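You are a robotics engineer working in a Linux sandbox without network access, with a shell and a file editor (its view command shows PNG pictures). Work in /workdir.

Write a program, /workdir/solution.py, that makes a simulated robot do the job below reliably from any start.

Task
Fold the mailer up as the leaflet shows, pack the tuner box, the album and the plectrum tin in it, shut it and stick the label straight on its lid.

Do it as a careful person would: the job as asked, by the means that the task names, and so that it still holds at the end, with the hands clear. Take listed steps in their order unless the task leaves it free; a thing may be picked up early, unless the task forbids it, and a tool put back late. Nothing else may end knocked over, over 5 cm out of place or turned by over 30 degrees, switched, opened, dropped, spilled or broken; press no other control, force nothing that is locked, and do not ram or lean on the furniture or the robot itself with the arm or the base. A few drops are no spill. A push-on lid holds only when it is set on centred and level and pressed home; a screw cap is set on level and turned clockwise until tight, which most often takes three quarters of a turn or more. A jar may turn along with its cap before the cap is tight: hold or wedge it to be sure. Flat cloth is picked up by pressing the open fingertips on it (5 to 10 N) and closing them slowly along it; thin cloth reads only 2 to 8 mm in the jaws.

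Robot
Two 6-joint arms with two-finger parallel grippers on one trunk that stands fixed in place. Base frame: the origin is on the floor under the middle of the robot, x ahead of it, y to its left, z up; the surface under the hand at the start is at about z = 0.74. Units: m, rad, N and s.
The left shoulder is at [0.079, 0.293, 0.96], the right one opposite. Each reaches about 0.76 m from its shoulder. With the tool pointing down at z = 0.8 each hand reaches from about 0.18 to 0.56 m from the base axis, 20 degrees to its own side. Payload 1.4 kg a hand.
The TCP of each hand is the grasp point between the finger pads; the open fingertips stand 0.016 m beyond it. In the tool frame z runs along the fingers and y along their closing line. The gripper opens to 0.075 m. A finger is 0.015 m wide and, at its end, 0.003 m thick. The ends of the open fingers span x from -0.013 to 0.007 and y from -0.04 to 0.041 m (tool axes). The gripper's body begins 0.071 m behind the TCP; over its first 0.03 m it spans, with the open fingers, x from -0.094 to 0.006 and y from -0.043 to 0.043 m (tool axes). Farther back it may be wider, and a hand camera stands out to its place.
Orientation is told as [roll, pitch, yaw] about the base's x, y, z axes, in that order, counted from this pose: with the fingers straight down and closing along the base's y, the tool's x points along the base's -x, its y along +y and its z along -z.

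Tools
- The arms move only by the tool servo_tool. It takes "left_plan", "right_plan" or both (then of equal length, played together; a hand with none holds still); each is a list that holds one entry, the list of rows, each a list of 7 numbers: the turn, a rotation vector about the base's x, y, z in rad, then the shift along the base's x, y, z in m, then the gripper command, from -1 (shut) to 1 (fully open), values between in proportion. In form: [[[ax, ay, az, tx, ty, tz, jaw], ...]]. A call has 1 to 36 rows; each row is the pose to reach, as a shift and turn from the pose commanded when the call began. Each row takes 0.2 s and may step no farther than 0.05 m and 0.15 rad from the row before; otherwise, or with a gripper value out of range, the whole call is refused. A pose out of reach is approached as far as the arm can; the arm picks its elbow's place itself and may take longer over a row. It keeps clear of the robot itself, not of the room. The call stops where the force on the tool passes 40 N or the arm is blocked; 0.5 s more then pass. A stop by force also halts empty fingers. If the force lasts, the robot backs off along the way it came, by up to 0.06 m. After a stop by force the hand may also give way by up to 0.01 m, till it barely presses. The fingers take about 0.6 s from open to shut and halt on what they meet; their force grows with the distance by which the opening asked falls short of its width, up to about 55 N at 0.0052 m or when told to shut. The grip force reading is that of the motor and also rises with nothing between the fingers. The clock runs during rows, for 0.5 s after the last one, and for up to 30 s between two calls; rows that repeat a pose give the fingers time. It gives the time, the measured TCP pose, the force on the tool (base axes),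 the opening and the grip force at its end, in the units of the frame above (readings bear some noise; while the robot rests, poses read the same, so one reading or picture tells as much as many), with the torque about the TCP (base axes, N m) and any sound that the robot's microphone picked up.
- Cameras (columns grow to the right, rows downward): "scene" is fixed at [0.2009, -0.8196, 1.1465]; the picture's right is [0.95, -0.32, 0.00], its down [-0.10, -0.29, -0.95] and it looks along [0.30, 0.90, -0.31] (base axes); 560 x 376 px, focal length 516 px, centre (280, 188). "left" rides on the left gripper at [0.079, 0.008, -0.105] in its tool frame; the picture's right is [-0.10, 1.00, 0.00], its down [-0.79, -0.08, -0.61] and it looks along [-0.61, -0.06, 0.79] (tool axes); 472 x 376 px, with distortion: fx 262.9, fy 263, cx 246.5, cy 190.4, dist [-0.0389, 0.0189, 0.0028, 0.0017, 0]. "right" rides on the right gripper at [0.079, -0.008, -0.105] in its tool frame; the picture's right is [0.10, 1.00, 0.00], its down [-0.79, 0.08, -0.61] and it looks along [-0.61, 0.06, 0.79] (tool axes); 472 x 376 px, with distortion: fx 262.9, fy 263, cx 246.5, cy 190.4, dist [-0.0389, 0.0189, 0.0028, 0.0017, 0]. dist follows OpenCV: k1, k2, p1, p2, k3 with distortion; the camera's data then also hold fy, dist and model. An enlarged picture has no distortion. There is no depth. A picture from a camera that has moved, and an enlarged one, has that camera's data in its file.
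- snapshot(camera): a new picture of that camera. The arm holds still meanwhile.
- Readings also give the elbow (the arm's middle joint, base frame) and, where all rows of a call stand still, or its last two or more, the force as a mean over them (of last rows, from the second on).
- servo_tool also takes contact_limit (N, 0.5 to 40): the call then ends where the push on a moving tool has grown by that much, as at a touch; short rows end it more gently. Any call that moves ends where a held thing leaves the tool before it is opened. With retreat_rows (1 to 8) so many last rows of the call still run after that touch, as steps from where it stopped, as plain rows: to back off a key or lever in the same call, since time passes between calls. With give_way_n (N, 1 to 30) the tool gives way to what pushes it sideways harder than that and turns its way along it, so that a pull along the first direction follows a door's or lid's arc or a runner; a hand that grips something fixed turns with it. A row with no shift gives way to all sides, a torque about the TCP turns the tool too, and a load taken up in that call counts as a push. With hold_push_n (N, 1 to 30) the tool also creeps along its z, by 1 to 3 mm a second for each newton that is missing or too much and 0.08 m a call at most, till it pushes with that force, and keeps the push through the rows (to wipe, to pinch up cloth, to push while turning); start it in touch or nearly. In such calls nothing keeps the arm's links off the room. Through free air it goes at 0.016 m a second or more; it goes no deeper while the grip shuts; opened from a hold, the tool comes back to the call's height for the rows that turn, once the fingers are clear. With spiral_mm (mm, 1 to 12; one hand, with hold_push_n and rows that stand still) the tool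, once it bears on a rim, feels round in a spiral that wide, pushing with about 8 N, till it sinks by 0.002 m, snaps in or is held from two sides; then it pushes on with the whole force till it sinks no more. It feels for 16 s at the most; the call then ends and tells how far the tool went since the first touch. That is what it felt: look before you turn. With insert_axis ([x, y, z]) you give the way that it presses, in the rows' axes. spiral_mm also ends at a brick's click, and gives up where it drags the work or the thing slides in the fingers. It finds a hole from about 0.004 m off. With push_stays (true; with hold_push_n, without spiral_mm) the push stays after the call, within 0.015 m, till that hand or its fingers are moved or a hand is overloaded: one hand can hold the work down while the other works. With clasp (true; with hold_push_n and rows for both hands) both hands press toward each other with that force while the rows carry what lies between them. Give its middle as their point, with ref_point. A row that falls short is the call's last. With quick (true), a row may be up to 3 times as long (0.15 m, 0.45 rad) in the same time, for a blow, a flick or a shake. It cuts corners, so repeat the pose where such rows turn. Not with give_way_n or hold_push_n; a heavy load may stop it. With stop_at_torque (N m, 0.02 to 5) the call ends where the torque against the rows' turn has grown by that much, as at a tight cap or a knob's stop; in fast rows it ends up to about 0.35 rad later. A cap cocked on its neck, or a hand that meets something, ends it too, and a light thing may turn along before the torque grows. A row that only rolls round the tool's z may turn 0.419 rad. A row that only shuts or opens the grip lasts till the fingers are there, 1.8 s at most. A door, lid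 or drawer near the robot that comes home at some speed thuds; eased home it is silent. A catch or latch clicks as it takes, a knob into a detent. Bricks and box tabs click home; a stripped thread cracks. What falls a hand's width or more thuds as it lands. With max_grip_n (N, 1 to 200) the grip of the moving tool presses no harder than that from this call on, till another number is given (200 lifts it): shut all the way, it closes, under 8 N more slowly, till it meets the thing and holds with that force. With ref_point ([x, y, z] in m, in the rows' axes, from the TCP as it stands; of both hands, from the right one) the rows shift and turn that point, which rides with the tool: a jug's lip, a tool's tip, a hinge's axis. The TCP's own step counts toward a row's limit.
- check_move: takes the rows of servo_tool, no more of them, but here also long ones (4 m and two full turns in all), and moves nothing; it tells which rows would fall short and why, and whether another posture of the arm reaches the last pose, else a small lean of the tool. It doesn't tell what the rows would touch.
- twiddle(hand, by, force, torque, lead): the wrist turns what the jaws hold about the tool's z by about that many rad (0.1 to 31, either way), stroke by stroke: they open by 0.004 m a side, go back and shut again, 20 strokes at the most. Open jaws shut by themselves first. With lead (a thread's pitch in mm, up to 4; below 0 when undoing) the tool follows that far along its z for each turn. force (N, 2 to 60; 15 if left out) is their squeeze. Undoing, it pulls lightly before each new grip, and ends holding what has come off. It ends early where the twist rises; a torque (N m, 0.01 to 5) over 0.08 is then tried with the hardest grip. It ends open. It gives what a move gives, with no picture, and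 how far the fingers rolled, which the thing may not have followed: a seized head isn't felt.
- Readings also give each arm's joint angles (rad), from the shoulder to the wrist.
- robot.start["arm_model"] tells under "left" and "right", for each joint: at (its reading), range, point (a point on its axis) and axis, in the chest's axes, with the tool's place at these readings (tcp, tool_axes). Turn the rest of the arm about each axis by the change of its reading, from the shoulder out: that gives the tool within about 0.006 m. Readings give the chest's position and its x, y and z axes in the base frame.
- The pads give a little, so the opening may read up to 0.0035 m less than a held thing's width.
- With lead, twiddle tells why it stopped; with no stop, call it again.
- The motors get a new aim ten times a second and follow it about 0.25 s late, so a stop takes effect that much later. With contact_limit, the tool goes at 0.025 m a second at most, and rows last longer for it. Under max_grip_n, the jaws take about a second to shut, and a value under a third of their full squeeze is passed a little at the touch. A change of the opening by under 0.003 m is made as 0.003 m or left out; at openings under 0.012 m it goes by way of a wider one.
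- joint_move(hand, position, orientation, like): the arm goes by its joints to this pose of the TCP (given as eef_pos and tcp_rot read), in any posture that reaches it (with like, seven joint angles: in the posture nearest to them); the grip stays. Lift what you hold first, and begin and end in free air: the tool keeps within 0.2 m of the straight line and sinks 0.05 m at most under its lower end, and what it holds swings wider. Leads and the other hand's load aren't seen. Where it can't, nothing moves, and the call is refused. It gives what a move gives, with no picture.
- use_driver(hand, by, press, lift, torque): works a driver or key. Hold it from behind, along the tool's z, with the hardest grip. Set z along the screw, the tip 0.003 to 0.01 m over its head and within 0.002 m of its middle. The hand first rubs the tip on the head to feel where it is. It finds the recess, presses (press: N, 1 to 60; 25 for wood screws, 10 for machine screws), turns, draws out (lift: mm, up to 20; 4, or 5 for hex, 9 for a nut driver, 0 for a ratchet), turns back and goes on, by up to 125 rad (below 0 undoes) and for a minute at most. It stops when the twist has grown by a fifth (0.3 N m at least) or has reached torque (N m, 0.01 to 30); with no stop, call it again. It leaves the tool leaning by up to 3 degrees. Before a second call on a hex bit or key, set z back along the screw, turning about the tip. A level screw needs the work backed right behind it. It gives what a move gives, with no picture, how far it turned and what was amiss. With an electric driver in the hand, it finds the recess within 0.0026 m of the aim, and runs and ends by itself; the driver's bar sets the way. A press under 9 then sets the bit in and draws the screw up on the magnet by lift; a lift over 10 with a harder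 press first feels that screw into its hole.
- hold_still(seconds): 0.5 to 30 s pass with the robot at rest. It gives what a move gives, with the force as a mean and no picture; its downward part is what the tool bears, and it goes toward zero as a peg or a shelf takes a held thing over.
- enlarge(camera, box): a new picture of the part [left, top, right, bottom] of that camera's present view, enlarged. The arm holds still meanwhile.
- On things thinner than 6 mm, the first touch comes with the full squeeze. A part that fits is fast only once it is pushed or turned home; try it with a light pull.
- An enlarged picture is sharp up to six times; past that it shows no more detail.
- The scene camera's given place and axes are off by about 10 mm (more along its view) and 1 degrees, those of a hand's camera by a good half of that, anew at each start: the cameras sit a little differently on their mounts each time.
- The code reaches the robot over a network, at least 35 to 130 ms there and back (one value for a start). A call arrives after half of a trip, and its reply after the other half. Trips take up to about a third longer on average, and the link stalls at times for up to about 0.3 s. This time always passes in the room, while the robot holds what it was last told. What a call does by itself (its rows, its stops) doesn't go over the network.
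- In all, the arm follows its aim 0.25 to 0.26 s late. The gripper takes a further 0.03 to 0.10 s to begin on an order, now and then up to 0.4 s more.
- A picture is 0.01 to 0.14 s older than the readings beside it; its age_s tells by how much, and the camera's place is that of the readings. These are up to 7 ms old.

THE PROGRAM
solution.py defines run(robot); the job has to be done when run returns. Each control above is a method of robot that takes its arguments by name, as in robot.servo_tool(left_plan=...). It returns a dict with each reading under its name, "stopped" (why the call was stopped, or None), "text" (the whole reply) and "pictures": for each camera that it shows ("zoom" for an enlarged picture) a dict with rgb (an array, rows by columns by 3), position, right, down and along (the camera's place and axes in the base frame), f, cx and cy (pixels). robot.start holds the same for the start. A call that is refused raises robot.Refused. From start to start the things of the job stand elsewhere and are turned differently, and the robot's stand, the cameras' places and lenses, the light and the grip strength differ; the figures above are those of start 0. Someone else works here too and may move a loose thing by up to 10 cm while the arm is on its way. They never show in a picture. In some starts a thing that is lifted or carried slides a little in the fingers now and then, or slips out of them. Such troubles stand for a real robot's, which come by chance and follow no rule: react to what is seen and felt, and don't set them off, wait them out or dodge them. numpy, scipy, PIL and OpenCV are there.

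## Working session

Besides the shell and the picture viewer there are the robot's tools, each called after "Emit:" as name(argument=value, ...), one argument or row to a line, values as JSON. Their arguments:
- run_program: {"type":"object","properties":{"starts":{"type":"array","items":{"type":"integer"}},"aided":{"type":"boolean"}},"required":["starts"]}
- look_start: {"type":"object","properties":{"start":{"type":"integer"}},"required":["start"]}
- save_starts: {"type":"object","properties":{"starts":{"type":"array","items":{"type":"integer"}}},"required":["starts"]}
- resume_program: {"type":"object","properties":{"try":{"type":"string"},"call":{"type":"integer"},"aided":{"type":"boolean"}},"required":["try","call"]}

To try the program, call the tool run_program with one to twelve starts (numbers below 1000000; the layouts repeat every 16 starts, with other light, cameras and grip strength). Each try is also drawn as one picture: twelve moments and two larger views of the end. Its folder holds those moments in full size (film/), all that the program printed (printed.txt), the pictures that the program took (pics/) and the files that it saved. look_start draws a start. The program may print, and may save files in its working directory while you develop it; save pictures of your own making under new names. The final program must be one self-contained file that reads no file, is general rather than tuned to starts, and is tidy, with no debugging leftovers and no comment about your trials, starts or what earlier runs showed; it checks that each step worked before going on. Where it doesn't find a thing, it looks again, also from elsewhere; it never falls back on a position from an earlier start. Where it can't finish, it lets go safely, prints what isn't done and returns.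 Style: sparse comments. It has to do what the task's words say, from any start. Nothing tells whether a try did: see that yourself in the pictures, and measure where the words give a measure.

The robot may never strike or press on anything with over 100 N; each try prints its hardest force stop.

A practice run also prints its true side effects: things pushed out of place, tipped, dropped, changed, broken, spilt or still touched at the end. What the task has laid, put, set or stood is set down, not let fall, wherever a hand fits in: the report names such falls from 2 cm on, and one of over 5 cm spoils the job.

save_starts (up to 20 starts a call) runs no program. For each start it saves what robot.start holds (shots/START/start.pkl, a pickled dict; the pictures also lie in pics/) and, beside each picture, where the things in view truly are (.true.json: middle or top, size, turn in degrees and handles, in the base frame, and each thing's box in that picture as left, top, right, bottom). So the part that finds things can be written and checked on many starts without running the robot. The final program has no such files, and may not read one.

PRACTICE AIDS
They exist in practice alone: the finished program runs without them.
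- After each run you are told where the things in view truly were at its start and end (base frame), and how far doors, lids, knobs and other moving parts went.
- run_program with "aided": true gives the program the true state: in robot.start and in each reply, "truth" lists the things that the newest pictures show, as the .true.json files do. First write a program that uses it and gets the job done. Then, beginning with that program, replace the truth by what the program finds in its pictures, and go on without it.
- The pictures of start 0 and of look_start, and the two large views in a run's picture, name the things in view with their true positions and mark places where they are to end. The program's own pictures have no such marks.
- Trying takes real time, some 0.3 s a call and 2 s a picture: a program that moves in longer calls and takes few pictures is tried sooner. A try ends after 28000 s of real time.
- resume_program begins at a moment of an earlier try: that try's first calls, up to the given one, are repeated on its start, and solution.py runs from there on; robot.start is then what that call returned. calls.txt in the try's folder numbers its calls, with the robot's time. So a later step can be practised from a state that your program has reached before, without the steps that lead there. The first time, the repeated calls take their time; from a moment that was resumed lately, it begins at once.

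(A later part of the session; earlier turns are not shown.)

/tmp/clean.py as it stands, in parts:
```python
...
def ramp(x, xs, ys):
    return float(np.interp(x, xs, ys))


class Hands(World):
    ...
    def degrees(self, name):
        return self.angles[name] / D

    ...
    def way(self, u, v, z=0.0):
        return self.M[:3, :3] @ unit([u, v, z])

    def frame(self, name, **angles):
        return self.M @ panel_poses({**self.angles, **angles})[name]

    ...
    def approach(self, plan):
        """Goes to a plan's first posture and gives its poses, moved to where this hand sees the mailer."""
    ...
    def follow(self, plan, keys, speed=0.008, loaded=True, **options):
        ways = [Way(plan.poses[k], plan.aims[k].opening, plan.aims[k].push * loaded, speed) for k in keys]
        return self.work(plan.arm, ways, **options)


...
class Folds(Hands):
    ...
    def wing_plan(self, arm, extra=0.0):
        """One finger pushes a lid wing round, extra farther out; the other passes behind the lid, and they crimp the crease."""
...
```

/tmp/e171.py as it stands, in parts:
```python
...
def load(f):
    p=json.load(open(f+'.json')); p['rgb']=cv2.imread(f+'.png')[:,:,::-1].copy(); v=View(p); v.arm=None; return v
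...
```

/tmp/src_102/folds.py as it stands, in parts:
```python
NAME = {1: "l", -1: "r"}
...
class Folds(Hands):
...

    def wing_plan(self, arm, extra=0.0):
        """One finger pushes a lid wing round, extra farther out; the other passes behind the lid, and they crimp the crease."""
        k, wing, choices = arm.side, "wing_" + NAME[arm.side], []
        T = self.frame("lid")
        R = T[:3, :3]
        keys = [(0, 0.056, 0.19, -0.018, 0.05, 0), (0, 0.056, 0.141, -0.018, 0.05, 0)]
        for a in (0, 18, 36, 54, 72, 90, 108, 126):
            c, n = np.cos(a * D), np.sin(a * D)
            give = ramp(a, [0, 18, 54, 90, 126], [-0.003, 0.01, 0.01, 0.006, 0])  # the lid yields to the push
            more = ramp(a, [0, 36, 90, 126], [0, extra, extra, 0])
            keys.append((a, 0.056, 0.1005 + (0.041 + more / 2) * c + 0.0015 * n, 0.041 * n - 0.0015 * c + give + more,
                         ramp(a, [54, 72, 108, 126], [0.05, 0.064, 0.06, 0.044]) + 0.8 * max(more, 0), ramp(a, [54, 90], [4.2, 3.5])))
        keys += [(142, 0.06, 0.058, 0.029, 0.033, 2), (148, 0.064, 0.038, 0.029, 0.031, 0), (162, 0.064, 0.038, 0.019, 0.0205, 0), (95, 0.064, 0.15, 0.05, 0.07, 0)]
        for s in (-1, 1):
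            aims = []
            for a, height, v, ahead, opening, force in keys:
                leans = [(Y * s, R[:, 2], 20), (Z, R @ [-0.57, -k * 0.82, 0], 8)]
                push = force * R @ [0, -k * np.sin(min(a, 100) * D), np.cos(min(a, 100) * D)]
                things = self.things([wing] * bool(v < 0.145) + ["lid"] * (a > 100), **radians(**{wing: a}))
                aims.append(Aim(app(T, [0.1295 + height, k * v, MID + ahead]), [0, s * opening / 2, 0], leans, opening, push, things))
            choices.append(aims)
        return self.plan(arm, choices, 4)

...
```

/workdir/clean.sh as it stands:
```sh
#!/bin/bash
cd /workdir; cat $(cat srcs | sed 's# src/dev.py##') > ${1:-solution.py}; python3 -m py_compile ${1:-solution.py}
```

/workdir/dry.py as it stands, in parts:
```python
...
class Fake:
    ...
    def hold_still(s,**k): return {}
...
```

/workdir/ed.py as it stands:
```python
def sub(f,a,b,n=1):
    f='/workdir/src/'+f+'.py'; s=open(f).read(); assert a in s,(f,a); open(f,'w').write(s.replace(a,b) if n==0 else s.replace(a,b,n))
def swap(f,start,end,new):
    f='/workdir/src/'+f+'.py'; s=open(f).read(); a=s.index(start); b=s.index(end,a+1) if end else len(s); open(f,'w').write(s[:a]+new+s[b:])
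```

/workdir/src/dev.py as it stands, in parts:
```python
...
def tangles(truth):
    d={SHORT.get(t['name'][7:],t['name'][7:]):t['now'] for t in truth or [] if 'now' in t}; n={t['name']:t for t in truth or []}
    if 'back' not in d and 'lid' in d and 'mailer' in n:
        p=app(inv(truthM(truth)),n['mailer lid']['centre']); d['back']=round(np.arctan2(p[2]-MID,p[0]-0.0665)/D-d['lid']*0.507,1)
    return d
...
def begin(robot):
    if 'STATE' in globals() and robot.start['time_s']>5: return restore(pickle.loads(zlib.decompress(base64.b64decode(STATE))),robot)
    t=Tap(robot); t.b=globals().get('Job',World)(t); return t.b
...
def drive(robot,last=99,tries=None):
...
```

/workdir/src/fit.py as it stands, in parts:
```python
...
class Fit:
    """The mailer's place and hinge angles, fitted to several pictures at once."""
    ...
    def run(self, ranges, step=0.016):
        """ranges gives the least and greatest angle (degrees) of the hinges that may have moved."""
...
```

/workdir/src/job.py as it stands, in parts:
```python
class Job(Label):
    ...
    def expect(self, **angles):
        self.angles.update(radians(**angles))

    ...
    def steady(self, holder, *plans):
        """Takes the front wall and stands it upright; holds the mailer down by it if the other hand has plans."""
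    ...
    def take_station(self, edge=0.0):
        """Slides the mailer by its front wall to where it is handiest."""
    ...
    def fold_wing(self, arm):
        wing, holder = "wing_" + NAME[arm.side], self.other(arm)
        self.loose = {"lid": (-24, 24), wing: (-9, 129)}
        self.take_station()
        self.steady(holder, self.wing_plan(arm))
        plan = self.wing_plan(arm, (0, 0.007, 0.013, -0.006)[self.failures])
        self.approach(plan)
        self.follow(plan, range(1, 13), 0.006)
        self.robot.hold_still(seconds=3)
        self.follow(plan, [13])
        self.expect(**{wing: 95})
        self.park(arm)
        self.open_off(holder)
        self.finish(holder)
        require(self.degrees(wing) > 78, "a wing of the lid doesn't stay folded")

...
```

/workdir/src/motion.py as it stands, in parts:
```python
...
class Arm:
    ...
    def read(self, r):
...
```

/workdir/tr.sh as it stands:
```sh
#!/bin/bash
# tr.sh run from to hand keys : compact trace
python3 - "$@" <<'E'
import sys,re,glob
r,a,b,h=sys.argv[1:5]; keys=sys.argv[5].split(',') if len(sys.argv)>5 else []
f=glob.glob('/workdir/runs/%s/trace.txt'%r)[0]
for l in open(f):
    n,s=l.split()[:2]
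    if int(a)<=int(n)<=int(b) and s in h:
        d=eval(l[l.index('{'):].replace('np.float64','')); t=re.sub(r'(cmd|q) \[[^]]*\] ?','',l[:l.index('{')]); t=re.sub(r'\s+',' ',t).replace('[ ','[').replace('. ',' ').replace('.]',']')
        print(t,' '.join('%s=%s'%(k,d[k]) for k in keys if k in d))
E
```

View /workdir/pics/m.png

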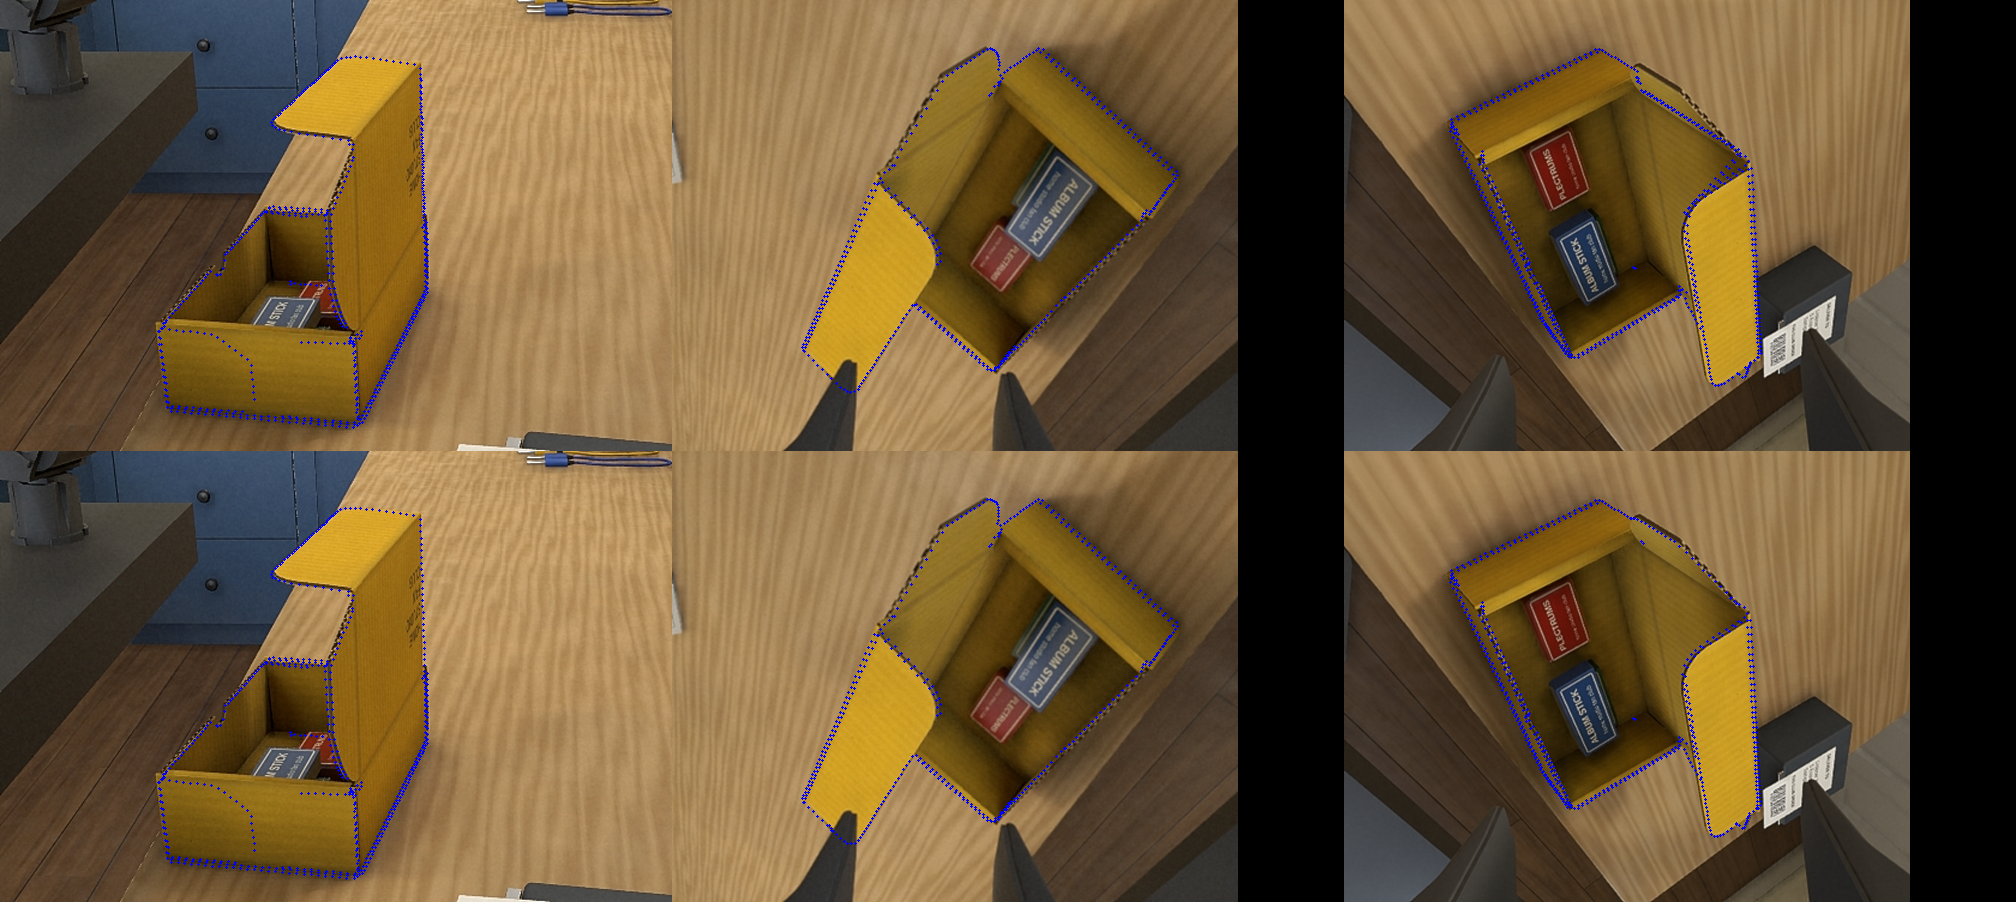

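```bash
cd /workdir; cp -r src /tmp/src_103; python3 - <<'E'
exec(open('/workdir/ed.py').read())
sub('job','''        self.loose = {"lid": (-24, 24), wing: (-9, 129)}
''','''        self.loose = {"lid": (-24, 24), wing: (-9, 105)}
''')
sub('job','''        plan = self.wing_plan(arm, (0, 0.007, 0.013, -0.006)[self.failures])
        self.approach(plan)
        self.follow(plan, range(1, 13), 0.006)
        self.robot.hold_still(seconds=3)
        self.follow(plan, [13])
        self.expect(**{wing: 95})
''','''        extras = (-0.011, -0.011, -0.015, -0.006) if self.degrees(wing) > 50 else (0, 0.007, 0.013, -0.006)
        plan = self.wing_plan(arm, extras[self.failures])
        self.approach(plan)
        self.follow(plan, range(1, 13), 0.006)
        behind_lid = (arm.at - arm.goal)[:3, 3] @ self.way(1, 0) > 0.006
        self.robot.hold_still(seconds=3)
        self.follow(plan, [13])
        self.expect(**{wing: 30 if behind_lid else 95})
''')
E
cat > /tmp/t.py <<'E'
exec(open('/workdir/lib.py').read())
vs,M,ang,locked=pickle.load(open('/tmp/v171.pkl','rb'))
for e in (95,30):
    f=Fit(vs,M,{**ang,'wing_l':e*D},locked).run({"lid": (-24, 24), 'wing_l': (-9, 105)},0.012)
    print(e,{k:round(f.angles[k]/D) for k in ('lid','tuck','wing_l')},f.share)
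E
python3 /tmp/t.py; grep "== 1[4-7]" runs/101_start128/log.txt; cat mk.sh; sed -n 38,80p src/dev.py; sed -n 116,120p src/dev.py
```

```text
95 {'lid': 1, 'tuck': 84, 'wing_l': 32} 0.7153792623521225
30 {'lid': 1, 'tuck': 84, 'wing_l': 32} 0.7153792623521225
== 14 fold the tuck flap | call 674 t 1339 | 
== 15 crease the tuck flap | call 687 t 1378 | 
== 16 fold the left wing | call 712 t 1453 | 
#!/bin/bash
# mk.sh exp.py [runs/NNN_startS/name.state]
cd /workdir; cat $(cat srcs) $1 > solution.py
if [ -n "$2" ]; then python3 -c "
import base64,zlib,pickle,sys
d=open('$2','rb').read(); print('STATE=',repr(base64.b64encode(zlib.compress(d)).decode())); print('resume at call',pickle.loads(d)['n'],file=sys.stderr)" >> solution.py; fi
python3 -m py_compile /workdir/solution.py
def plain(o):
    if isinstance(o,View): return ('View',{k:(v.name if k=='arm' and v else v) for k,v in o.__dict__.items() if k not in('rgb','im','yellow','blocked')})
    if isinstance(o,dict) and any(isinstance(v,View) for v in o.values()): return ('Views',{k:plain(v)[1] for k,v in o.items()})
    if isinstance(o,dict) and any(isinstance(v,Block) for v in o.values()): return ('Blocks',{k:v.__dict__ for k,v in o.items()})
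    return o
def state_of(b):
    d={k:plain(v) for k,v in b.__dict__.items() if k not in('robot','arms','left','right','reply','sights','carrier')}
    d['reply']={k:v for k,v in b.reply.items() if k not in('pictures','truth')}
    d['arms']={h:dict(a.__dict__,chain=a.chain.__dict__) for h,a in b.arms.items()}
    d['n']=getattr(b.robot,'n',0)
    return copy.deepcopy(d)
def restore(d,robot=None,cls=None):
    cls=cls or globals().get('Job',World)
    b=cls.__new__(cls); b.clicks=0; b.loose={}; b.locked=set(); b.carrier=None; b.peeled=False; b.pinches=0; b.failures=0; b.__dict__.update(d); b.arms={}
    for h,x in d['arms'].items():
        a=Arm.__new__(Arm); a.lever=np.zeros(3); a.__dict__.update(x); a.chain=Chain.__new__(Chain); a.chain.__dict__.update(x['chain']); b.arms[h]=a
    b.left,b.right=b.arms['left'],b.arms['right']
    for k,v in d.items():
        if isinstance(v,tuple) and v and isinstance(v[0],str) and v[0]=='View':
            w=View.__new__(View); w.__dict__.update(v[1]); w.arm=b.arms.get(w.arm); setattr(b,k,w)
        if isinstance(v,tuple) and v and isinstance(v[0],str) and v[0]=='Views':
            o={}
            for n,x in v[1].items():
                w=o[n]=View.__new__(View); w.__dict__.update(x); w.arm=b.arms.get(w.arm)
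            setattr(b,k,o)
        if isinstance(v,tuple) and v and isinstance(v[0],str) and v[0]=='Blocks': setattr(b,k,{n:Block(**x) for n,x in v[1].items()})
    for n in PANELS: b.angles.setdefault(n,0.0)
    if robot is not None: b.robot=Tap(robot,d['n']); b.robot.b=b
    return b
def begin(robot):
    if 'STATE' in globals() and robot.start['time_s']>5: return restore(pickle.loads(zlib.decompress(base64.b64decode(STATE))),robot)
    t=Tap(robot); t.b=globals().get('Job',World)(t); return t.b
def save(b,name):
    pickle.dump(state_of(b),open(name+'.state','wb')); log('== saved',name,'call',b.robot.n,'t',b.robot.time)
def tshow(b,tag=''):
    t=b.robot.truth or []
    log('   ',b.robot.n,tag,changed(b),*[(x['centre'],x['yaw'],x['tilt']) for x in t if x['name']=='mailer'])
_last={}
def changed(b):
    t=tangles(b.robot.truth); d={k:v for k,v in t.items() if abs(v-_last.get(k,0))>0.9}; _last.update(d); return d
def mshow(b,a,tag=''):
    M=b.M; f=lambda T:(app(inv(M),T[:3,3])*1000).round(1)
    log(b.robot.n,tag,a.name[0],'goal',f(a.goal),'at',f(a.at),'rot',(M[:3,:3].T@logr(a.at[:3,:3]@a.goal[:3,:3].T)/D).round(1),'F',(M[:3,:3].T@np.array(b.reply[a.name+'_ft_force'])).round(1),'w',a.width,changed(b))
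def steps(b,p,keys,tag,**o):
    for k in keys:
        ok=b.follow(p,k if isinstance(k,(list,range)) else [k],**o); mshow(b,p.arm,(tag,k))
        if not ok: raise Failed(tag)
```

```bash
cd /workdir; cat > exp/wing.py <<'E'
def run(robot):
    b=drive(robot,16)
    log(tangles(b.robot.truth))
E
./mk.sh exp/wing.py runs/101_start128/s16.state
```

```text
resume at call 712
```

Emit:
resume_program(
  try="101_start128",
  call=712,
  aided=true,
)

```text
start 128: the program ran to its end; ended at 1847 s after 204 calls; force stops 4, the hardest at 40 N; side effects: none; picture: runs/104_start128/film.png
truly, at the start (base frame, m): mailer middle [0.388, -0.068, 0.741], turned -99.0 degrees; tuner box middle [0.375, 0.299, 0.749], turned -35.0 degrees; mailer inside top [0.392, -0.069, 0.743], turned -99.0 degrees; album middle [0.529, 0.209, 0.748], turned -82.0 degrees; plectrum tin middle [0.264, 0.238, 0.748], turned -91.0 degrees; label middle [0.512, -0.298, 0.815], turned -105.0 degrees; mailer right front ear middle [0.272, -0.186, 0.741], turned to 0.0 degrees (shut 90.0, open 0.0); mailer front wall middle [0.292, -0.053, 0.741], turned to 0.0 degrees (shut 90.0, open 0.0); mailer left inner wall middle [0.421, 0.139, 0.742], turned to 0.0 degrees (shut 90.0, open 0.0); mailer right outer wall middle [0.366, -0.206, 0.742], turned to 0.0 degrees (shut 90.0, open 0.0); mailer left wall top middle [0.416, 0.105, 0.742], turned to 0.0 degrees (shut 90.0, open 0.0); mailer left front ear middle [0.314, 0.08, 0.742], turned to 0.0 degrees (shut 90.0, open 0.0); mailer right wall top middle [0.361, -0.241, 0.742], turned to 0.0 degrees (shut 90.0, open 0.0); mailer left outer wall middle [0.41, 0.07, 0.741], turned to 0.0 degrees (shut 90.0,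 open 0.0); mailer right inner wall middle [0.356, -0.275, 0.742], turned to 0.0 degrees (shut 90.0, open 0.0); mailer right back ear middle [0.463, -0.216, 0.741], turned to 0.0 degrees (shut 90.0, open 0.0)
truly, at the end (base frame, m): mailer middle [0.367, 0.006, 0.741], turned -93.0 degrees; tuner box middle [0.364, -0.041, 0.752], turned -90.0 degrees; mailer inside top [0.371, 0.006, 0.743], turned -93.0 degrees; album middle [0.359, -0.035, 0.769], turned 89.0 degrees; plectrum tin middle [0.362, 0.057, 0.751], turned 87.0 degrees; label middle [0.512, -0.298, 0.815], turned -105.0 degrees; mailer right lid wing middle [0.407, -0.091, 0.871], turned to 93.7 degrees (shut 90.0, open 0.0); mailer left lid wing middle [0.416, 0.1, 0.871], turned to 92.8 degrees (shut 90.0, open 0.0); mailer tuck flap middle [0.409, 0.004, 0.939], turned to 80.6 degrees (shut 90.0, open 0.0); mailer right wall top middle [0.362, -0.099, 0.805], turned to 84.6 degrees (shut 90.0, open 0.0); mailer left wall top middle [0.373, 0.112, 0.805], turned to 90.0 degrees (shut 90.0, open 0.0); mailer lid middle [0.435, 0.003, 0.869], turned to -0.9 degrees (shut 90.0, open 0.0); mailer left front ear middle [0.336, 0.113, 0.772], turned to 89.6 degrees (shut 90.0, open 0.0); mailer right front ear middle [0.325, -0.097, 0.772], turned to 89.6 degrees (shut 90.0, open 0.0); mailer right outer wall middle [0.362, -0.102, 0.773], turned to 89.6 degrees (shut 90.0, open 0.0); mailer left outer wall middle [0.373, 0.115, 0.773], turned to 89.6 degrees (shut 90.0, open 0.0)
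truly, parts that move: mailer right front ear turns from 90 (shut) to 0 (open) degrees: 0 at the start, -13.8 to 150.5 on the way, 89.6 at the end; mailer front wall turns from 90 (shut) to 0 (open) degrees: 0 at the start, 0 to 142.8 on the way, 89 at the end; mailer left inner wall turns from 90 (shut) to 0 (open) degrees: 0 at the start, -0.1 to 110.7 on the way, 89.4 at the end; mailer right outer wall turns from 90 (shut) to 0 (open) degrees: 0 at the start, 0 to 90.4 on the way, 89.6 at the end; mailer left wall top turns from 90 (shut) to 0 (open) degrees: 0 at the start, 0 to 98.8 on the way, 90 at the end; mailer left front ear turns from 90 (shut) to 0 (open) degrees: 0 at the start, -13.8 to 140.7 on the way, 89.6 at the end; mailer right wall top turns from 90 (shut) to 0 (open) degrees: 0 at the start, 0 to 98.1 on the way, 84.6 at the end; mailer left outer wall turns from 90 (shut) to 0 (open) degrees: 0 at the start, 0 to 90.5 on the way, 89.6 at the end
DONE 17
```

```bash
cd /workdir; cut -c1-190 runs/104_start128/log.txt; ./tr.sh 104_start128 712 999 r lid,wing_r,back,top_r | awk '{ if ($0 ~ /goal \[[0-9.]+ -[0-9.]+ 1[123]/) print }' | cut -c1-200
```

```text
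  look 723 3 share 0.60 moved [-7.  3.] -0.2 err 
  look 729 3 share 0.62 moved [1. 0.] 0.3 err front 89/None(0.0) top_l 88/92.1(0.0)
    sight 742 r 0.79 [-8.9 -1.2 -0.4]
  !! call 743 stopped: stopped in row 36 (right hand): the held thing left the tool; the commanded pose is now the measured one
  !! call 744 stopped: stopped in row 7 (right hand): the held thing left the tool; the commanded pose is now the measured one
  look 755 3 share 0.67 moved [-4. 11.] 1.8 err lid 0/-0.9(0.0) wing_r 28/27.3(0.0)
  FAILED: a wing of the lid doesn't stay folded
  look 758 3 share 0.66 moved [-0.  0.] 0.0 err lid 0/-0.9(0.0) wing_r 27/27.3(0.0)
  look 769 3 share 0.59 moved [-5.  8.] 1.0 err 
  look 773 3 share 0.59 moved [-2.  0.] 0.1 err 
  look 779 3 share 0.69 moved [1. 0.] -0.1 err front 89/None(0.0)
    sight 792 r 0.78 [-10.2  -5.1  -0.6]
  !! call 794 stopped: stopped in row 6 (right hand): the held thing left the tool; the commanded pose is now the measured one
  look 805 3 share 0.62 moved [-1. 10.] 2.9 err lid 3/1.0(0.0) wing_r 28/27.3(0.0)
  FAILED: a wing of the lid doesn't stay folded
  look 808 3 share 0.63 moved [0. 0.] -0.0 err lid 3/1.0(0.0) wing_r 28/27.3(0.0)
  !! call 838 stopped: stopped in row 1 (right hand): the held thing left the tool; the commanded pose is now the measured one
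  look 849 3 share 0.64 moved [-4. 14.] 3.1 err lid 3/1.2(0.0) wing_r 28/27.3(0.0)
  FAILED: a wing of the lid doesn't stay folded
  look 852 3 share 0.62 moved [-0. -0.] -0.0 err lid 2/1.2(0.0) wing_r 28/27.3(0.0)
  look 866 3 share 0.62 moved [-5. 13.] 1.1 err 
  look 870 3 share 0.51 moved [0. 3.] 0.3 err 
  look 876 3 share 0.68 moved [ 2. -6.] -0.2 err front 89/None(0.0)
    sight 888 r 0.79 [-7.8 -4.4 -0.3]
  look 916 3 share 0.63 moved [-1.  3.] 0.1 err lid 0/-0.9(0.0) wing_r 95/93.7(0.0)
== 17 fold the right wing | call 916 t 1847 | (0.367 0.006 -3) tuner [ -1 -47  12] -87/0 album [ -6 -41  29] -88/0 plect [-8 51 11] -90/0
{'wing_r': 93.7, 'wing_l': 92.8, 'tuck': 80.6, 'top_r': 84.6, 'top_l': 90.0, 'lid': -0.9, 'fear_r': 89.6, 'outer_r': 89.6, 'outer_l': 89.6, 'inner_r': 94.7, 'back': np.float64(89.8)}
739 r goal [110.2 -190.2 120.7] at [103.2 -194.3 112.7] push [0 0 0] F [-0.8 0.7 0.9] w 0.0498  wing_r=0.8 back=90.0
740 r goal [110.2 -190.2 120.7] at [108.9 -193.5 115 ] push [0 0 0] F [-0.1 -0.2 -1.1] w 0.0498  wing_r=0.8 back=90.0
741 r goal [110.2 -190.2 120.7] at [110.1 -191.3 120.4] push [0 0 0] F [0.6 -0.1 -1.1] w 0.0498  wing_r=0.8 back=90.0
745 r goal [58.6 -37.2 128.1] at [74.6 -51.8 127.5] push [0 0 0] F [-0.5 -6.7 -0.8] w 0.0195  lid=-3.3 wing_r=27.8 back=92.0 top_r=85.3
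745 r goal [58.6 -37.2 128.1] at [74.6 -51.8 127.5] push [0 0 0] F [-0.5 -6.7 -0.8] w 0.0195  lid=-3.3 wing_r=27.8 back=92.0 top_r=85.3
745 r goal [58.6 -37.2 128.1] at [74.6 -51.8 127.5] push [0 0 0] F [-0.5 -6.7 -0.8] w 0.0195  lid=-3.3 wing_r=27.8 back=92.0 top_r=85.3
747 r goal [52.3 -150.7 128.3] at [46.3 -148.5 127.4] push [0 0 0] F [1.2 -0.1 -0.7] w 0.0699  wing_r=27.3 top_r=85.3
789 r goal [110.7 -190.2 120.3] at [105.7 -188.2 117 ] push [0 0 0] F [0.3 -0.4 0.9] w 0.0498  wing_r=27.2 back=90.0
790 r goal [110.7 -190.2 120.3] at [109 -188.6 117.7] push [0 0 0] F [-2.6 1.2 0.5] w 0.0498  wing_r=27.2 back=90.0
791 r goal [110.7 -190.2 120.3] at [114.4 -190.8 121.1] push [0 0 0] F [0.3 0.2 -2.1] w 0.0498  wing_r=27.2 back=90.0
795 r goal [59.1 -37.5 128 ] at [74.4 -49.2 128.7] push [0 0 0] F [-0.1 -5.8 1.9] w 0.0198  lid=-1.4 wing_r=27.9 back=90.4 top_r=85.0
795 r goal [59.1 -37.5 128 ] at [74.4 -49.2 128.7] push [0 0 0] F [-0.1 -5.8 1.9] w 0.0198  lid=-1.4 wing_r=27.9 back=90.4 top_r=85.0
797 r goal [52.9 -151 128.2] at [48.9 -149.2 126 ] push [0 0 0] F [1.4 -0.5 -1.2] w 0.0702  wing_r=27.3 top_r=85.0
818 r goal [107.8 -190.4 122.4] at [102.7 -189.3 120.3] push [0 0 0] F [-0.4 0.5 0.5] w 0.0504  wing_r=27.3 back=90.6
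819 r goal [107.8 -190.4 122.4] at [108.6 -190 121.2] push [0 0 0] F [-2.4 2.1 0.9] w 0.0504  wing_r=27.3 back=90.6
821 r goal [108.1 -140.6 122 ] at [102.9 -139.2 117.7] push [0 0 0] F [2.2 -1.2 -0.5] w 0.0504  wing_r=27.3 top_r=85.0
822 r goal [94.6 -141.4 121.5] at [76.8 -137.7 111 ] push [-4.2 -0 -0.2] F [2.9 -1 -1.4] w 0.0504  wing_r=27.3 top_r=85.0
823 r goal [65 -142.7 120.3] at [43.6 -137.8 113.4] push [-4 1.3 -0.2] F [2.5 -1.1 -1.6] w 0.0564  wing_r=27.3 top_r=85.0
824 r goal [49.5 -139.5 119.7] at [29.7 -130.9 115.8] push [-3.4 2.4 -0.1] F [2.6 -1.5 -0.6] w 0.0594  wing_r=27.3 top_r=85.0
826 r goal [40.1 -129.4 119.1] at [23.5 -120.7 117.9] push [-2.5 3.4 -0.1] F [2.8 -1.5 -1.6] w 0.0594  wing_r=27.3 top_r=85.0
828 r goal [42.9 -116.5 119.3] at [30.6 -107.4 119.3] push [-1.2 3.7 -0 ] F [2 -0.9 -1.3] w 0.0747  wing_r=27.3 top_r=85.0
830 r goal [41.4 -101.8 119.1] at [34.9 -92.7 123.4] push [-0 3.5 -0 ] F [2 -0.6 -0.5] w 0.0747  wing_r=27.3 top_r=85.0
832 r goal [48.8 -88.1 119.5] at [46.9 -79 122.8] push [0.6 3.5 0 ] F [-1.7 -0.2 1.4] w 0.0648  lid=0.9 wing_r=27.3 back=92.8 top_r=84.9
834 r goal [53.1 -77.5 119.7] at [50.9 -72.1 123.5] push [0.6 3.5 0 ] F [-2.1 -2.4 1.7] w 0.0444  wing_r=35.2 back=91.0 top_r=84.9
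836 r goal [52.5 -57.8 123.6] at [59.6 -62.1 124.7] push [0.3 2 0 ] F [0.3 -5.4 -0.7] w 0.0333  lid=-1.2 wing_r=41.1 back=89.9 top_r=84.9
837 r goal [51.4 -37.3 127.7] at [66.2 -50.8 130 ] push [0 0 0] F [-0.1 -7.6 -0.2] w 0.0321  lid=-2.1 wing_r=44.0 back=91.5 top_r=84.9
839 r goal [56.1 -37.6 127.7] at [68.8 -49.9 125.6] push [0 0 0] F [-1.5 -5.7 0.2] w 0.0192  wing_r=27.6 back=90.3 top_r=84.8
839 r goal [56.1 -37.6 127.7] at [68.8 -49.9 125.6] push [0 0 0] F [-1.5 -5.7 0.2] w 0.0192  wing_r=27.6 back=90.3 top_r=84.8
841 r goal [49.8 -150.9 127.8] at [50.3 -150 128.8] push [0 0 0] F [-0.6 0.3 -0.3] w 0.0702  wing_r=27.3 top_r=84.8
885 r goal [109.2 -190.4 121.4] at [104.1 -188.6 117.1] push [0 0 0] F [0.3 0.8 1.7] w 0.0504  wing_r=27.2 back=90.4
886 r goal [109.2 -190.4 121.4] at [107.1 -188.5 117.4] push [0 0 0] F [-0 0.3 -0.9] w 0.0504  wing_r=27.2 back=90.4
887 r goal [109.2 -190.4 121.4] at [109.1 -190.7 119.1] push [0 0 0] F [-0.2 -0 -1.1] w 0.0504  wing_r=27.2 back=90.4
889 r goal [109.4 -140.7 121.1] at [104.1 -137.3 115.9] push [0 0 0] F [2.4 -0.6 -1.1] w 0.0504  wing_r=27.2 top_r=84.7
890 r goal [95.9 -141.6 120.8] at [76.9 -136.6 111.7] push [-4.2 -0 -0.1] F [2.2 -0.4 -0.9] w 0.0504  wing_r=27.2 top_r=84.7
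891 r goal [73.1 -138.4 120.5] at [55.9 -132.8 112.3] push [-4 1.3 -0.1] F [3.2 -1.1 -0.7] w 0.0501  wing_r=43.4 top_r=84.7
892 r goal [64.5 -131.9 120.5] at [48.4 -126.8 113.4] push [-3.4 2.4 -0 ] F [2.8 -1.5 -1.3] w 0.0501  wing_r=53.5 top_r=84.7
894 r goal [55.1 -123.9 120.1] at [42.8 -119.6 116.2] push [-2.5 3.4 -0 ] F [3.7 -3 -1.3] w 0.0501  wing_r=63.7 top_r=84.7
896 r goal [57.8 -113.7 120.1] at [46.4 -108.3 117.2] push [-1.2 3.7 -0 ] F [-0.1 -1.9 1 ] w 0.0639  wing_r=77.3 top_r=84.7
898 r goal [56.4 -102 120 ] at [51.5 -96.7 118.7] push [-0 3.5 -0 ] F [1.5 -2.7 0.5] w 0.0609  wing_r=91.3 top_r=84.7
900 r goal [56.9 -89.7 120.1] at [50.9 -85.4 116.7] push [0.6 3.5 0 ] F [1.3 -2.9 -1.8] w 0.0609  wing_r=105.8 back=92.4 top_r=84.7
902 r goal [54.3 -77.6 120 ] at [48.1 -73 117.4] push [0.6 3.5 0 ] F [1.9 -2.7 -1.2] w 0.0444  lid=-1.3 wing_r=122.0 back=91.3 top_r=84.7
904 r goal [53.8 -57.7 124 ] at [52.9 -56.2 121.9] push [0.3 2 0 ] F [0.9 -1.5 -0.9] w 0.0327  lid=-1.8 wing_r=144.8 back=91.1 top_r=84.7
905 r goal [52.7 -37.1 128.1] at [51.3 -38 124.7] push [0 0 0] F [-3.1 -1.9 0.1] w 0.03  wing_r=150.1 back=91.4 top_r=84.7
906 r goal [57.5 -37.5 128.1] at [56.4 -36.8 125.2] push [0 0 0] F [-2.2 -0.9 0.6] w 0.0201  lid=-0.9 wing_r=161.6 back=90.3 top_r=84.7
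908 r goal [51.2 -150.9 128.2] at [48.1 -149.5 125.6] push [0 0 0] F [1.4 -0.5 -1.7] w 0.0696  wing_r=93.7 top_r=84.6
```

```bash
cd /workdir; python3 - <<'E'
exec(open('/workdir/ed.py').read())
swap('folds','''    def wing_plan(self, arm, extra=0.0):''','''        keys += [(142,''','''    def wing_plan(self, arm, nearer=0.0):
        """One finger pushes a lid wing round, that much nearer its crease; the other passes behind the lid, and they crimp the crease."""
        k, wing, choices = arm.side, "wing_" + NAME[arm.side], []
        T, now = self.frame("lid"), self.degrees(wing)
        R = T[:3, :3]
        keys = [(0, 0.056, 0.19, -0.018, 0.05, 0), (0, 0.056, 0.141, -0.018, 0.05, 0)]
        for a in (0, 18, 36, 54, 72, 90, 108, 126):
            c, n = np.cos(a * D), np.sin(a * D)
            load = ramp(a - now, [-10, 30], [0, 1]) if now > 15 else 1.0  # a bent wing resists only beyond where it rests
            give = load * ramp(a, [0, 18, 54, 90, 126], [-0.003, 0.01, 0.01, 0.006, 0])  # the lid yields to the push
            less = ramp(a, [0, 36, 90, 126], [0, nearer, nearer, 0])
            keys.append((a, 0.056, 0.1005 + (0.041 - less / 2) * c + 0.0015 * n, 0.041 * n - 0.0015 * c + give - less,
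                         ramp(a, [54, 72, 108, 126], [0.05, 0.064, 0.06, 0.044]), load * ramp(a, [54, 90], [4.2, 3.5])))
''')
sub('job','''        extras = (-0.011, -0.011, -0.015, -0.006) if self.degrees(wing) > 50 else (0, 0.007, 0.013, -0.006)
        plan = self.wing_plan(arm, extras[self.failures])
''','''        plan = self.wing_plan(arm, (0.002, 0.009, 0.015, 0.002)[self.failures])
''')
sub('job','behind_lid = (arm','jammed = (arm')
sub('job','30 if behind_lid else 95','30 if jammed else 95')
E
grep -n "def wing_plan" -A26 src/folds.py
cat > exp/wing.py <<'E'
def run(robot):
    b=begin(robot); arm=b.right; wing='wing_r'
    b.loose={"lid": (-24, 24), wing: (-9, 105)}
    b.take_station()
    b.steady(b.left,b.wing_plan(arm))
    def true(): 
        b.expect(wing_r=tangles(b.robot.truth).get('wing_r',-1)); log('wing',b.degrees(wing))
    plan=b.wing_plan(arm,0.002); b.approach(plan)
    b.follow(plan,range(1,5),0.006); true(); b.follow(plan,(3,2,1,0),0.01,False); true()
    plan=b.wing_plan(arm,0.009); b.approach(plan)
    b.follow(plan,range(1,6),0.006); true(); b.follow(plan,range(6,10),0.006); true(); b.follow(plan,(8,7,6,5,4,3,2,1,0),0.01,False); true()
    plan=b.wing_plan(arm,0.009); b.approach(plan)
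    b.follow(plan,range(1,8),0.006); true(); b.follow(plan,range(8,13),0.006); true(); b.follow(plan,[13]); true()
E
./mk.sh exp/wing.py runs/101_start128/s16.state
```

```text
213:    def wing_plan(self, arm, nearer=0.0):
214-        """One finger pushes a lid wing round, that much nearer its crease; the other passes behind the lid, and they crimp the crease."""
215-        k, wing, choices = arm.side, "wing_" + NAME[arm.side], []
216-        T, now = self.frame("lid"), self.degrees(wing)
217-        R = T[:3, :3]
218-        keys = [(0, 0.056, 0.19, -0.018, 0.05, 0), (0, 0.056, 0.141, -0.018, 0.05, 0)]
219-        for a in (0, 18, 36, 54, 72, 90, 108, 126):
220-            c, n = np.cos(a * D), np.sin(a * D)
221-            load = ramp(a - now, [-10, 30], [0, 1]) if now > 15 else 1.0  # a bent wing resists only beyond where it rests
222-            give = load * ramp(a, [0, 18, 54, 90, 126], [-0.003, 0.01, 0.01, 0.006, 0])  # the lid yields to the push
223-            less = ramp(a, [0, 36, 90, 126], [0, nearer, nearer, 0])
224-            keys.append((a, 0.056, 0.1005 + (0.041 - less / 2) * c + 0.0015 * n, 0.041 * n - 0.0015 * c + give - less,
225-                         ramp(a, [54, 72, 108, 126], [0.05, 0.064, 0.06, 0.044]), load * ramp(a, [54, 90], [4.2, 3.5])))
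226-        keys += [(142, 0.06, 0.058, 0.029, 0.033, 2), (148, 0.064, 0.038, 0.029, 0.031, 0), (162, 0.064, 0.038, 0.019, 0.0205, 0), (95, 0.064, 0.15, 0.05, 0.07, 0)]
227-        for s in (-1, 1):
228-            aims = []
229-            for a, height, v, ahead, opening, force in keys:
230-                leans = [(Y * s, R[:, 2], 20), (Z, R @ [-0.57, -k * 0.82, 0], 8)]
231-                push = force * R @ [0, -k * np.sin(min(a, 100) * D), np.cos(min(a, 100) * D)]
232-                things = self.things([wing] * bool(v < 0.145) + ["lid"] * (a > 100), **radians(**{wing: a}))
233-                aims.append(Aim(app(T, [0.1295 + height, k * v, MID + ahead]), [0, s * opening / 2, 0], leans, opening, push, things))
234-            choices.append(aims)
235-        return self.plan(arm, choices, 4)
236-
237-    def cage_plan(self, arm, keys, other=NOTHING):
238-        """Fingers from above astride the tuck's crease, one on the tuck and one on the lid.
239-
resume at call 712
```

```bash
cd /workdir && ./clean.sh && diff keep_103_clean.py solution.py; python -c "import ast;ast.parse(open('solution.py').read())" && wc -l solution.py
```

```text
1673,1674c1673,1674
<     def wing_plan(self, arm, extra=0.0):
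<         """One finger pushes a lid wing round, extra farther out; the other passes behind the lid, and they crimp the crease."""
---
>     def wing_plan(self, arm, nearer=0.0):
>         """One finger pushes a lid wing round, that much nearer its crease; the other passes behind the lid, and they crimp the crease."""
1676c1676
<         T = self.frame("lid")
---
>         T, now = self.frame("lid"), self.degrees(wing)
1681,1684c1681,1685
<             give = ramp(a, [0, 18, 54, 90, 126], [-0.003, 0.01, 0.01, 0.006, 0])  # the lid yields to the push
<             more = ramp(a, [0, 36, 90, 126], [0, extra, extra, 0])
<             keys.append((a, 0.056, 0.1005 + (0.041 + more / 2) * c + 0.0015 * n, 0.041 * n - 0.0015 * c + give + more,
<                          ramp(a, [54, 72, 108, 126], [0.05, 0.064, 0.06, 0.044]) + 0.8 * max(more, 0), ramp(a, [54, 90], [4.2, 3.5])))
---
>             load = ramp(a - now, [-10, 30], [0, 1]) if now > 15 else 1.0  # a bent wing resists only beyond where it rests
>             give = load * ramp(a, [0, 18, 54, 90, 126], [-0.003, 0.01, 0.01, 0.006, 0])  # the lid yields to the push
>             less = ramp(a, [0, 36, 90, 126], [0, nearer, nearer, 0])
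>             keys.append((a, 0.056, 0.1005 + (0.041 - less / 2) * c + 0.0015 * n, 0.041 * n - 0.0015 * c + give - less,
>                          ramp(a, [54, 72, 108, 126], [0.05, 0.064, 0.06, 0.044]), load * ramp(a, [54, 90], [4.2, 3.5])))
2437c2438
<         self.loose = {"lid": (-24, 24), wing: (-9, 129)}
---
>         self.loose = {"lid": (-24, 24), wing: (-9, 105)}
2440c2441
<         plan = self.wing_plan(arm, (0, 0.007, 0.013, -0.006)[self.failures])
---
>         plan = self.wing_plan(arm, (0.002, 0.009, 0.015, 0.002)[self.failures])
2442a2444
>         jammed = (arm.at - arm.goal)[:3, 3] @ self.way(1, 0) > 0.006
2445c2447
<         self.expect(**{wing: 95})
---
>         self.expect(**{wing: 30 if jammed else 95})
2559 solution.py
```

```bash
cd /workdir && cp solution.py cand_105_clean.py && cat exp/wing.py | head -60 && cat mk.sh && ls state* 2>/dev/null
```

```text
def run(robot):
    b=begin(robot); arm=b.right; wing='wing_r'
    b.loose={"lid": (-24, 24), wing: (-9, 105)}
    b.take_station()
    b.steady(b.left,b.wing_plan(arm))
    def true(): 
        b.expect(wing_r=tangles(b.robot.truth).get('wing_r',-1)); log('wing',b.degrees(wing))
    plan=b.wing_plan(arm,0.002); b.approach(plan)
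    b.follow(plan,range(1,5),0.006); true(); b.follow(plan,(3,2,1,0),0.01,False); true()
    plan=b.wing_plan(arm,0.009); b.approach(plan)
    b.follow(plan,range(1,6),0.006); true(); b.follow(plan,range(6,10),0.006); true(); b.follow(plan,(8,7,6,5,4,3,2,1,0),0.01,False); true()
    plan=b.wing_plan(arm,0.009); b.approach(plan)
    b.follow(plan,range(1,8),0.006); true(); b.follow(plan,range(8,13),0.006); true(); b.follow(plan,[13]); true()
#!/bin/bash
# mk.sh exp.py [runs/NNN_startS/name.state]
cd /workdir; cat $(cat srcs) $1 > solution.py
if [ -n "$2" ]; then python3 -c "
import base64,zlib,pickle,sys
d=open('$2','rb').read(); print('STATE=',repr(base64.b64encode(zlib.compress(d)).decode())); print('resume at call',pickle.loads(d)['n'],file=sys.stderr)" >> solution.py; fi
python3 -m py_compile /workdir/solution.py
```

```bash
cd /workdir && for f in runs/101_start128/*.state; do python3 -c "
import pickle,sys
print('$f', pickle.loads(open('$f','rb').read())['n'])"; done 2>&1 | grep -E " 712$"
```

```text
runs/101_start128/s16.state 712
```

```bash
cd /workdir && ./mk.sh exp/wing.py runs/101_start128/s16.state
```

```text
resume at call 712
```

Emit:
resume_program(
  try="101_start128",
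  call=712,
  aided=true,
)

```text
start 128: the program ran to its end; ended at 1560 s after 46 calls; force stops 0; side effects: ml box front is still touched; picture: runs/105_start128/film.png
truly, at the start (base frame, m): mailer middle [0.388, -0.068, 0.741], turned -99.0 degrees; tuner box middle [0.375, 0.299, 0.749], turned -35.0 degrees; mailer inside top [0.392, -0.069, 0.743], turned -99.0 degrees; album middle [0.529, 0.209, 0.748], turned -82.0 degrees; plectrum tin middle [0.264, 0.238, 0.748], turned -91.0 degrees; label middle [0.512, -0.298, 0.815], turned -105.0 degrees; mailer right front ear middle [0.272, -0.186, 0.741], turned to 0.0 degrees (shut 90.0, open 0.0); mailer front wall middle [0.292, -0.053, 0.741], turned to 0.0 degrees (shut 90.0, open 0.0); mailer left inner wall middle [0.421, 0.139, 0.742], turned to 0.0 degrees (shut 90.0, open 0.0); mailer right outer wall middle [0.366, -0.206, 0.742], turned to 0.0 degrees (shut 90.0, open 0.0); mailer left wall top middle [0.416, 0.105, 0.742], turned to 0.0 degrees (shut 90.0, open 0.0); mailer left front ear middle [0.314, 0.08, 0.742], turned to 0.0 degrees (shut 90.0, open 0.0); mailer right wall top middle [0.361, -0.241, 0.742], turned to 0.0 degrees (shut 90.0, open 0.0); mailer left outer wall middle [0.41, 0.07, 0.741], turned to 0.0 degrees (shut 90.0, open 0.0); mailer right inner wall middle [0.356, -0.275, 0.742], turned to 0.0 degrees (shut 90.0, open 0.0); mailer right back ear middle [0.463, -0.216, 0.741], turned to 0.0 degrees (shut 90.0, open 0.0)
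truly, at the end (base frame, m): mailer middle [0.358, 0.012, 0.743], turned -92.0 degrees; tuner box middle [0.356, -0.035, 0.753], turned -89.0 degrees; mailer inside top [0.362, 0.012, 0.744], turned -92.0 degrees; album middle [0.351, -0.03, 0.77], turned 90.0 degrees; plectrum tin middle [0.351, 0.061, 0.752], turned 88.0 degrees; label middle [0.512, -0.298, 0.815], turned -105.0 degrees; mailer left front ear middle [0.324, 0.118, 0.773], turned to 89.6 degrees (shut 90.0, open 0.0); mailer front wall middle [0.29, 0.014, 0.773], turned to 87.8 degrees (shut 90.0, open 0.0); mailer right lid wing middle [0.397, -0.089, 0.874], turned to 83.6 degrees (shut 90.0, open 0.0); mailer left wall top middle [0.361, 0.117, 0.806], turned to 91.7 degrees (shut 90.0, open 0.0); mailer left inner wall middle [0.361, 0.113, 0.774], turned to 87.7 degrees (shut 90.0, open 0.0); mailer left outer wall middle [0.361, 0.12, 0.774], turned to 89.6 degrees (shut 90.0, open 0.0); mailer right wall top middle [0.354, -0.093, 0.806], turned to 85.6 degrees (shut 90.0, open 0.0); mailer right back ear middle [0.391, -0.094, 0.774], turned to 89.6 degrees (shut 90.0, open 0.0); mailer right outer wall middle [0.354, -0.097, 0.774], turned to 89.6 degrees (shut 90.0, open 0.0); mailer right inner wall middle [0.354, -0.09, 0.775], turned to 93.7 degrees (shut 90.0, open 0.0)
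truly, parts that move: mailer right front ear turns from 90 (shut) to 0 (open) degrees: 0 at the start, 0 to 89.6 on the way, 89.6 at the end; mailer front wall turns from 90 (shut) to 0 (open) degrees: 0 at the start, 0 to 91.2 on the way, 87.8 at the end; mailer left inner wall turns from 90 (shut) to 0 (open) degrees: 0 at the start, 0 to 87.7 on the way, 87.7 at the end; mailer right outer wall turns from 90 (shut) to 0 (open) degrees: 0 at the start, 0 to 89.6 on the way, 89.6 at the end; mailer left wall top turns from 90 (shut) to 0 (open) degrees: 0 at the start, 0 to 92.1 on the way, 91.7 at the end; mailer left front ear turns from 90 (shut) to 0 (open) degrees: 0 at the start, 0 to 89.6 on the way, 89.6 at the end; mailer right wall top turns from 90 (shut) to 0 (open) degrees: 0 at the start, 0 to 85.9 on the way, 85.6 at the end; mailer left outer wall turns from 90 (shut) to 0 (open) degrees: 0 at the start, 0 to 89.6 on the way, 89.6 at the end
```

```bash
cd /workdir && cp cand_105_clean.py solution.py; grep -a -E "^.{0,20}wing " runs/105_start128/log.txt | tail -20
```

```text
wing 36.6
wing 15.2
wing 57.699999999999996
wing 120.2
wing 59.9
wing 86.8
wing 161.2
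wing 83.6
```

```bash
cd /workdir && cmp cand_105_clean.py solution.py && grep -c STATE= solution.py
```

```text
0
```

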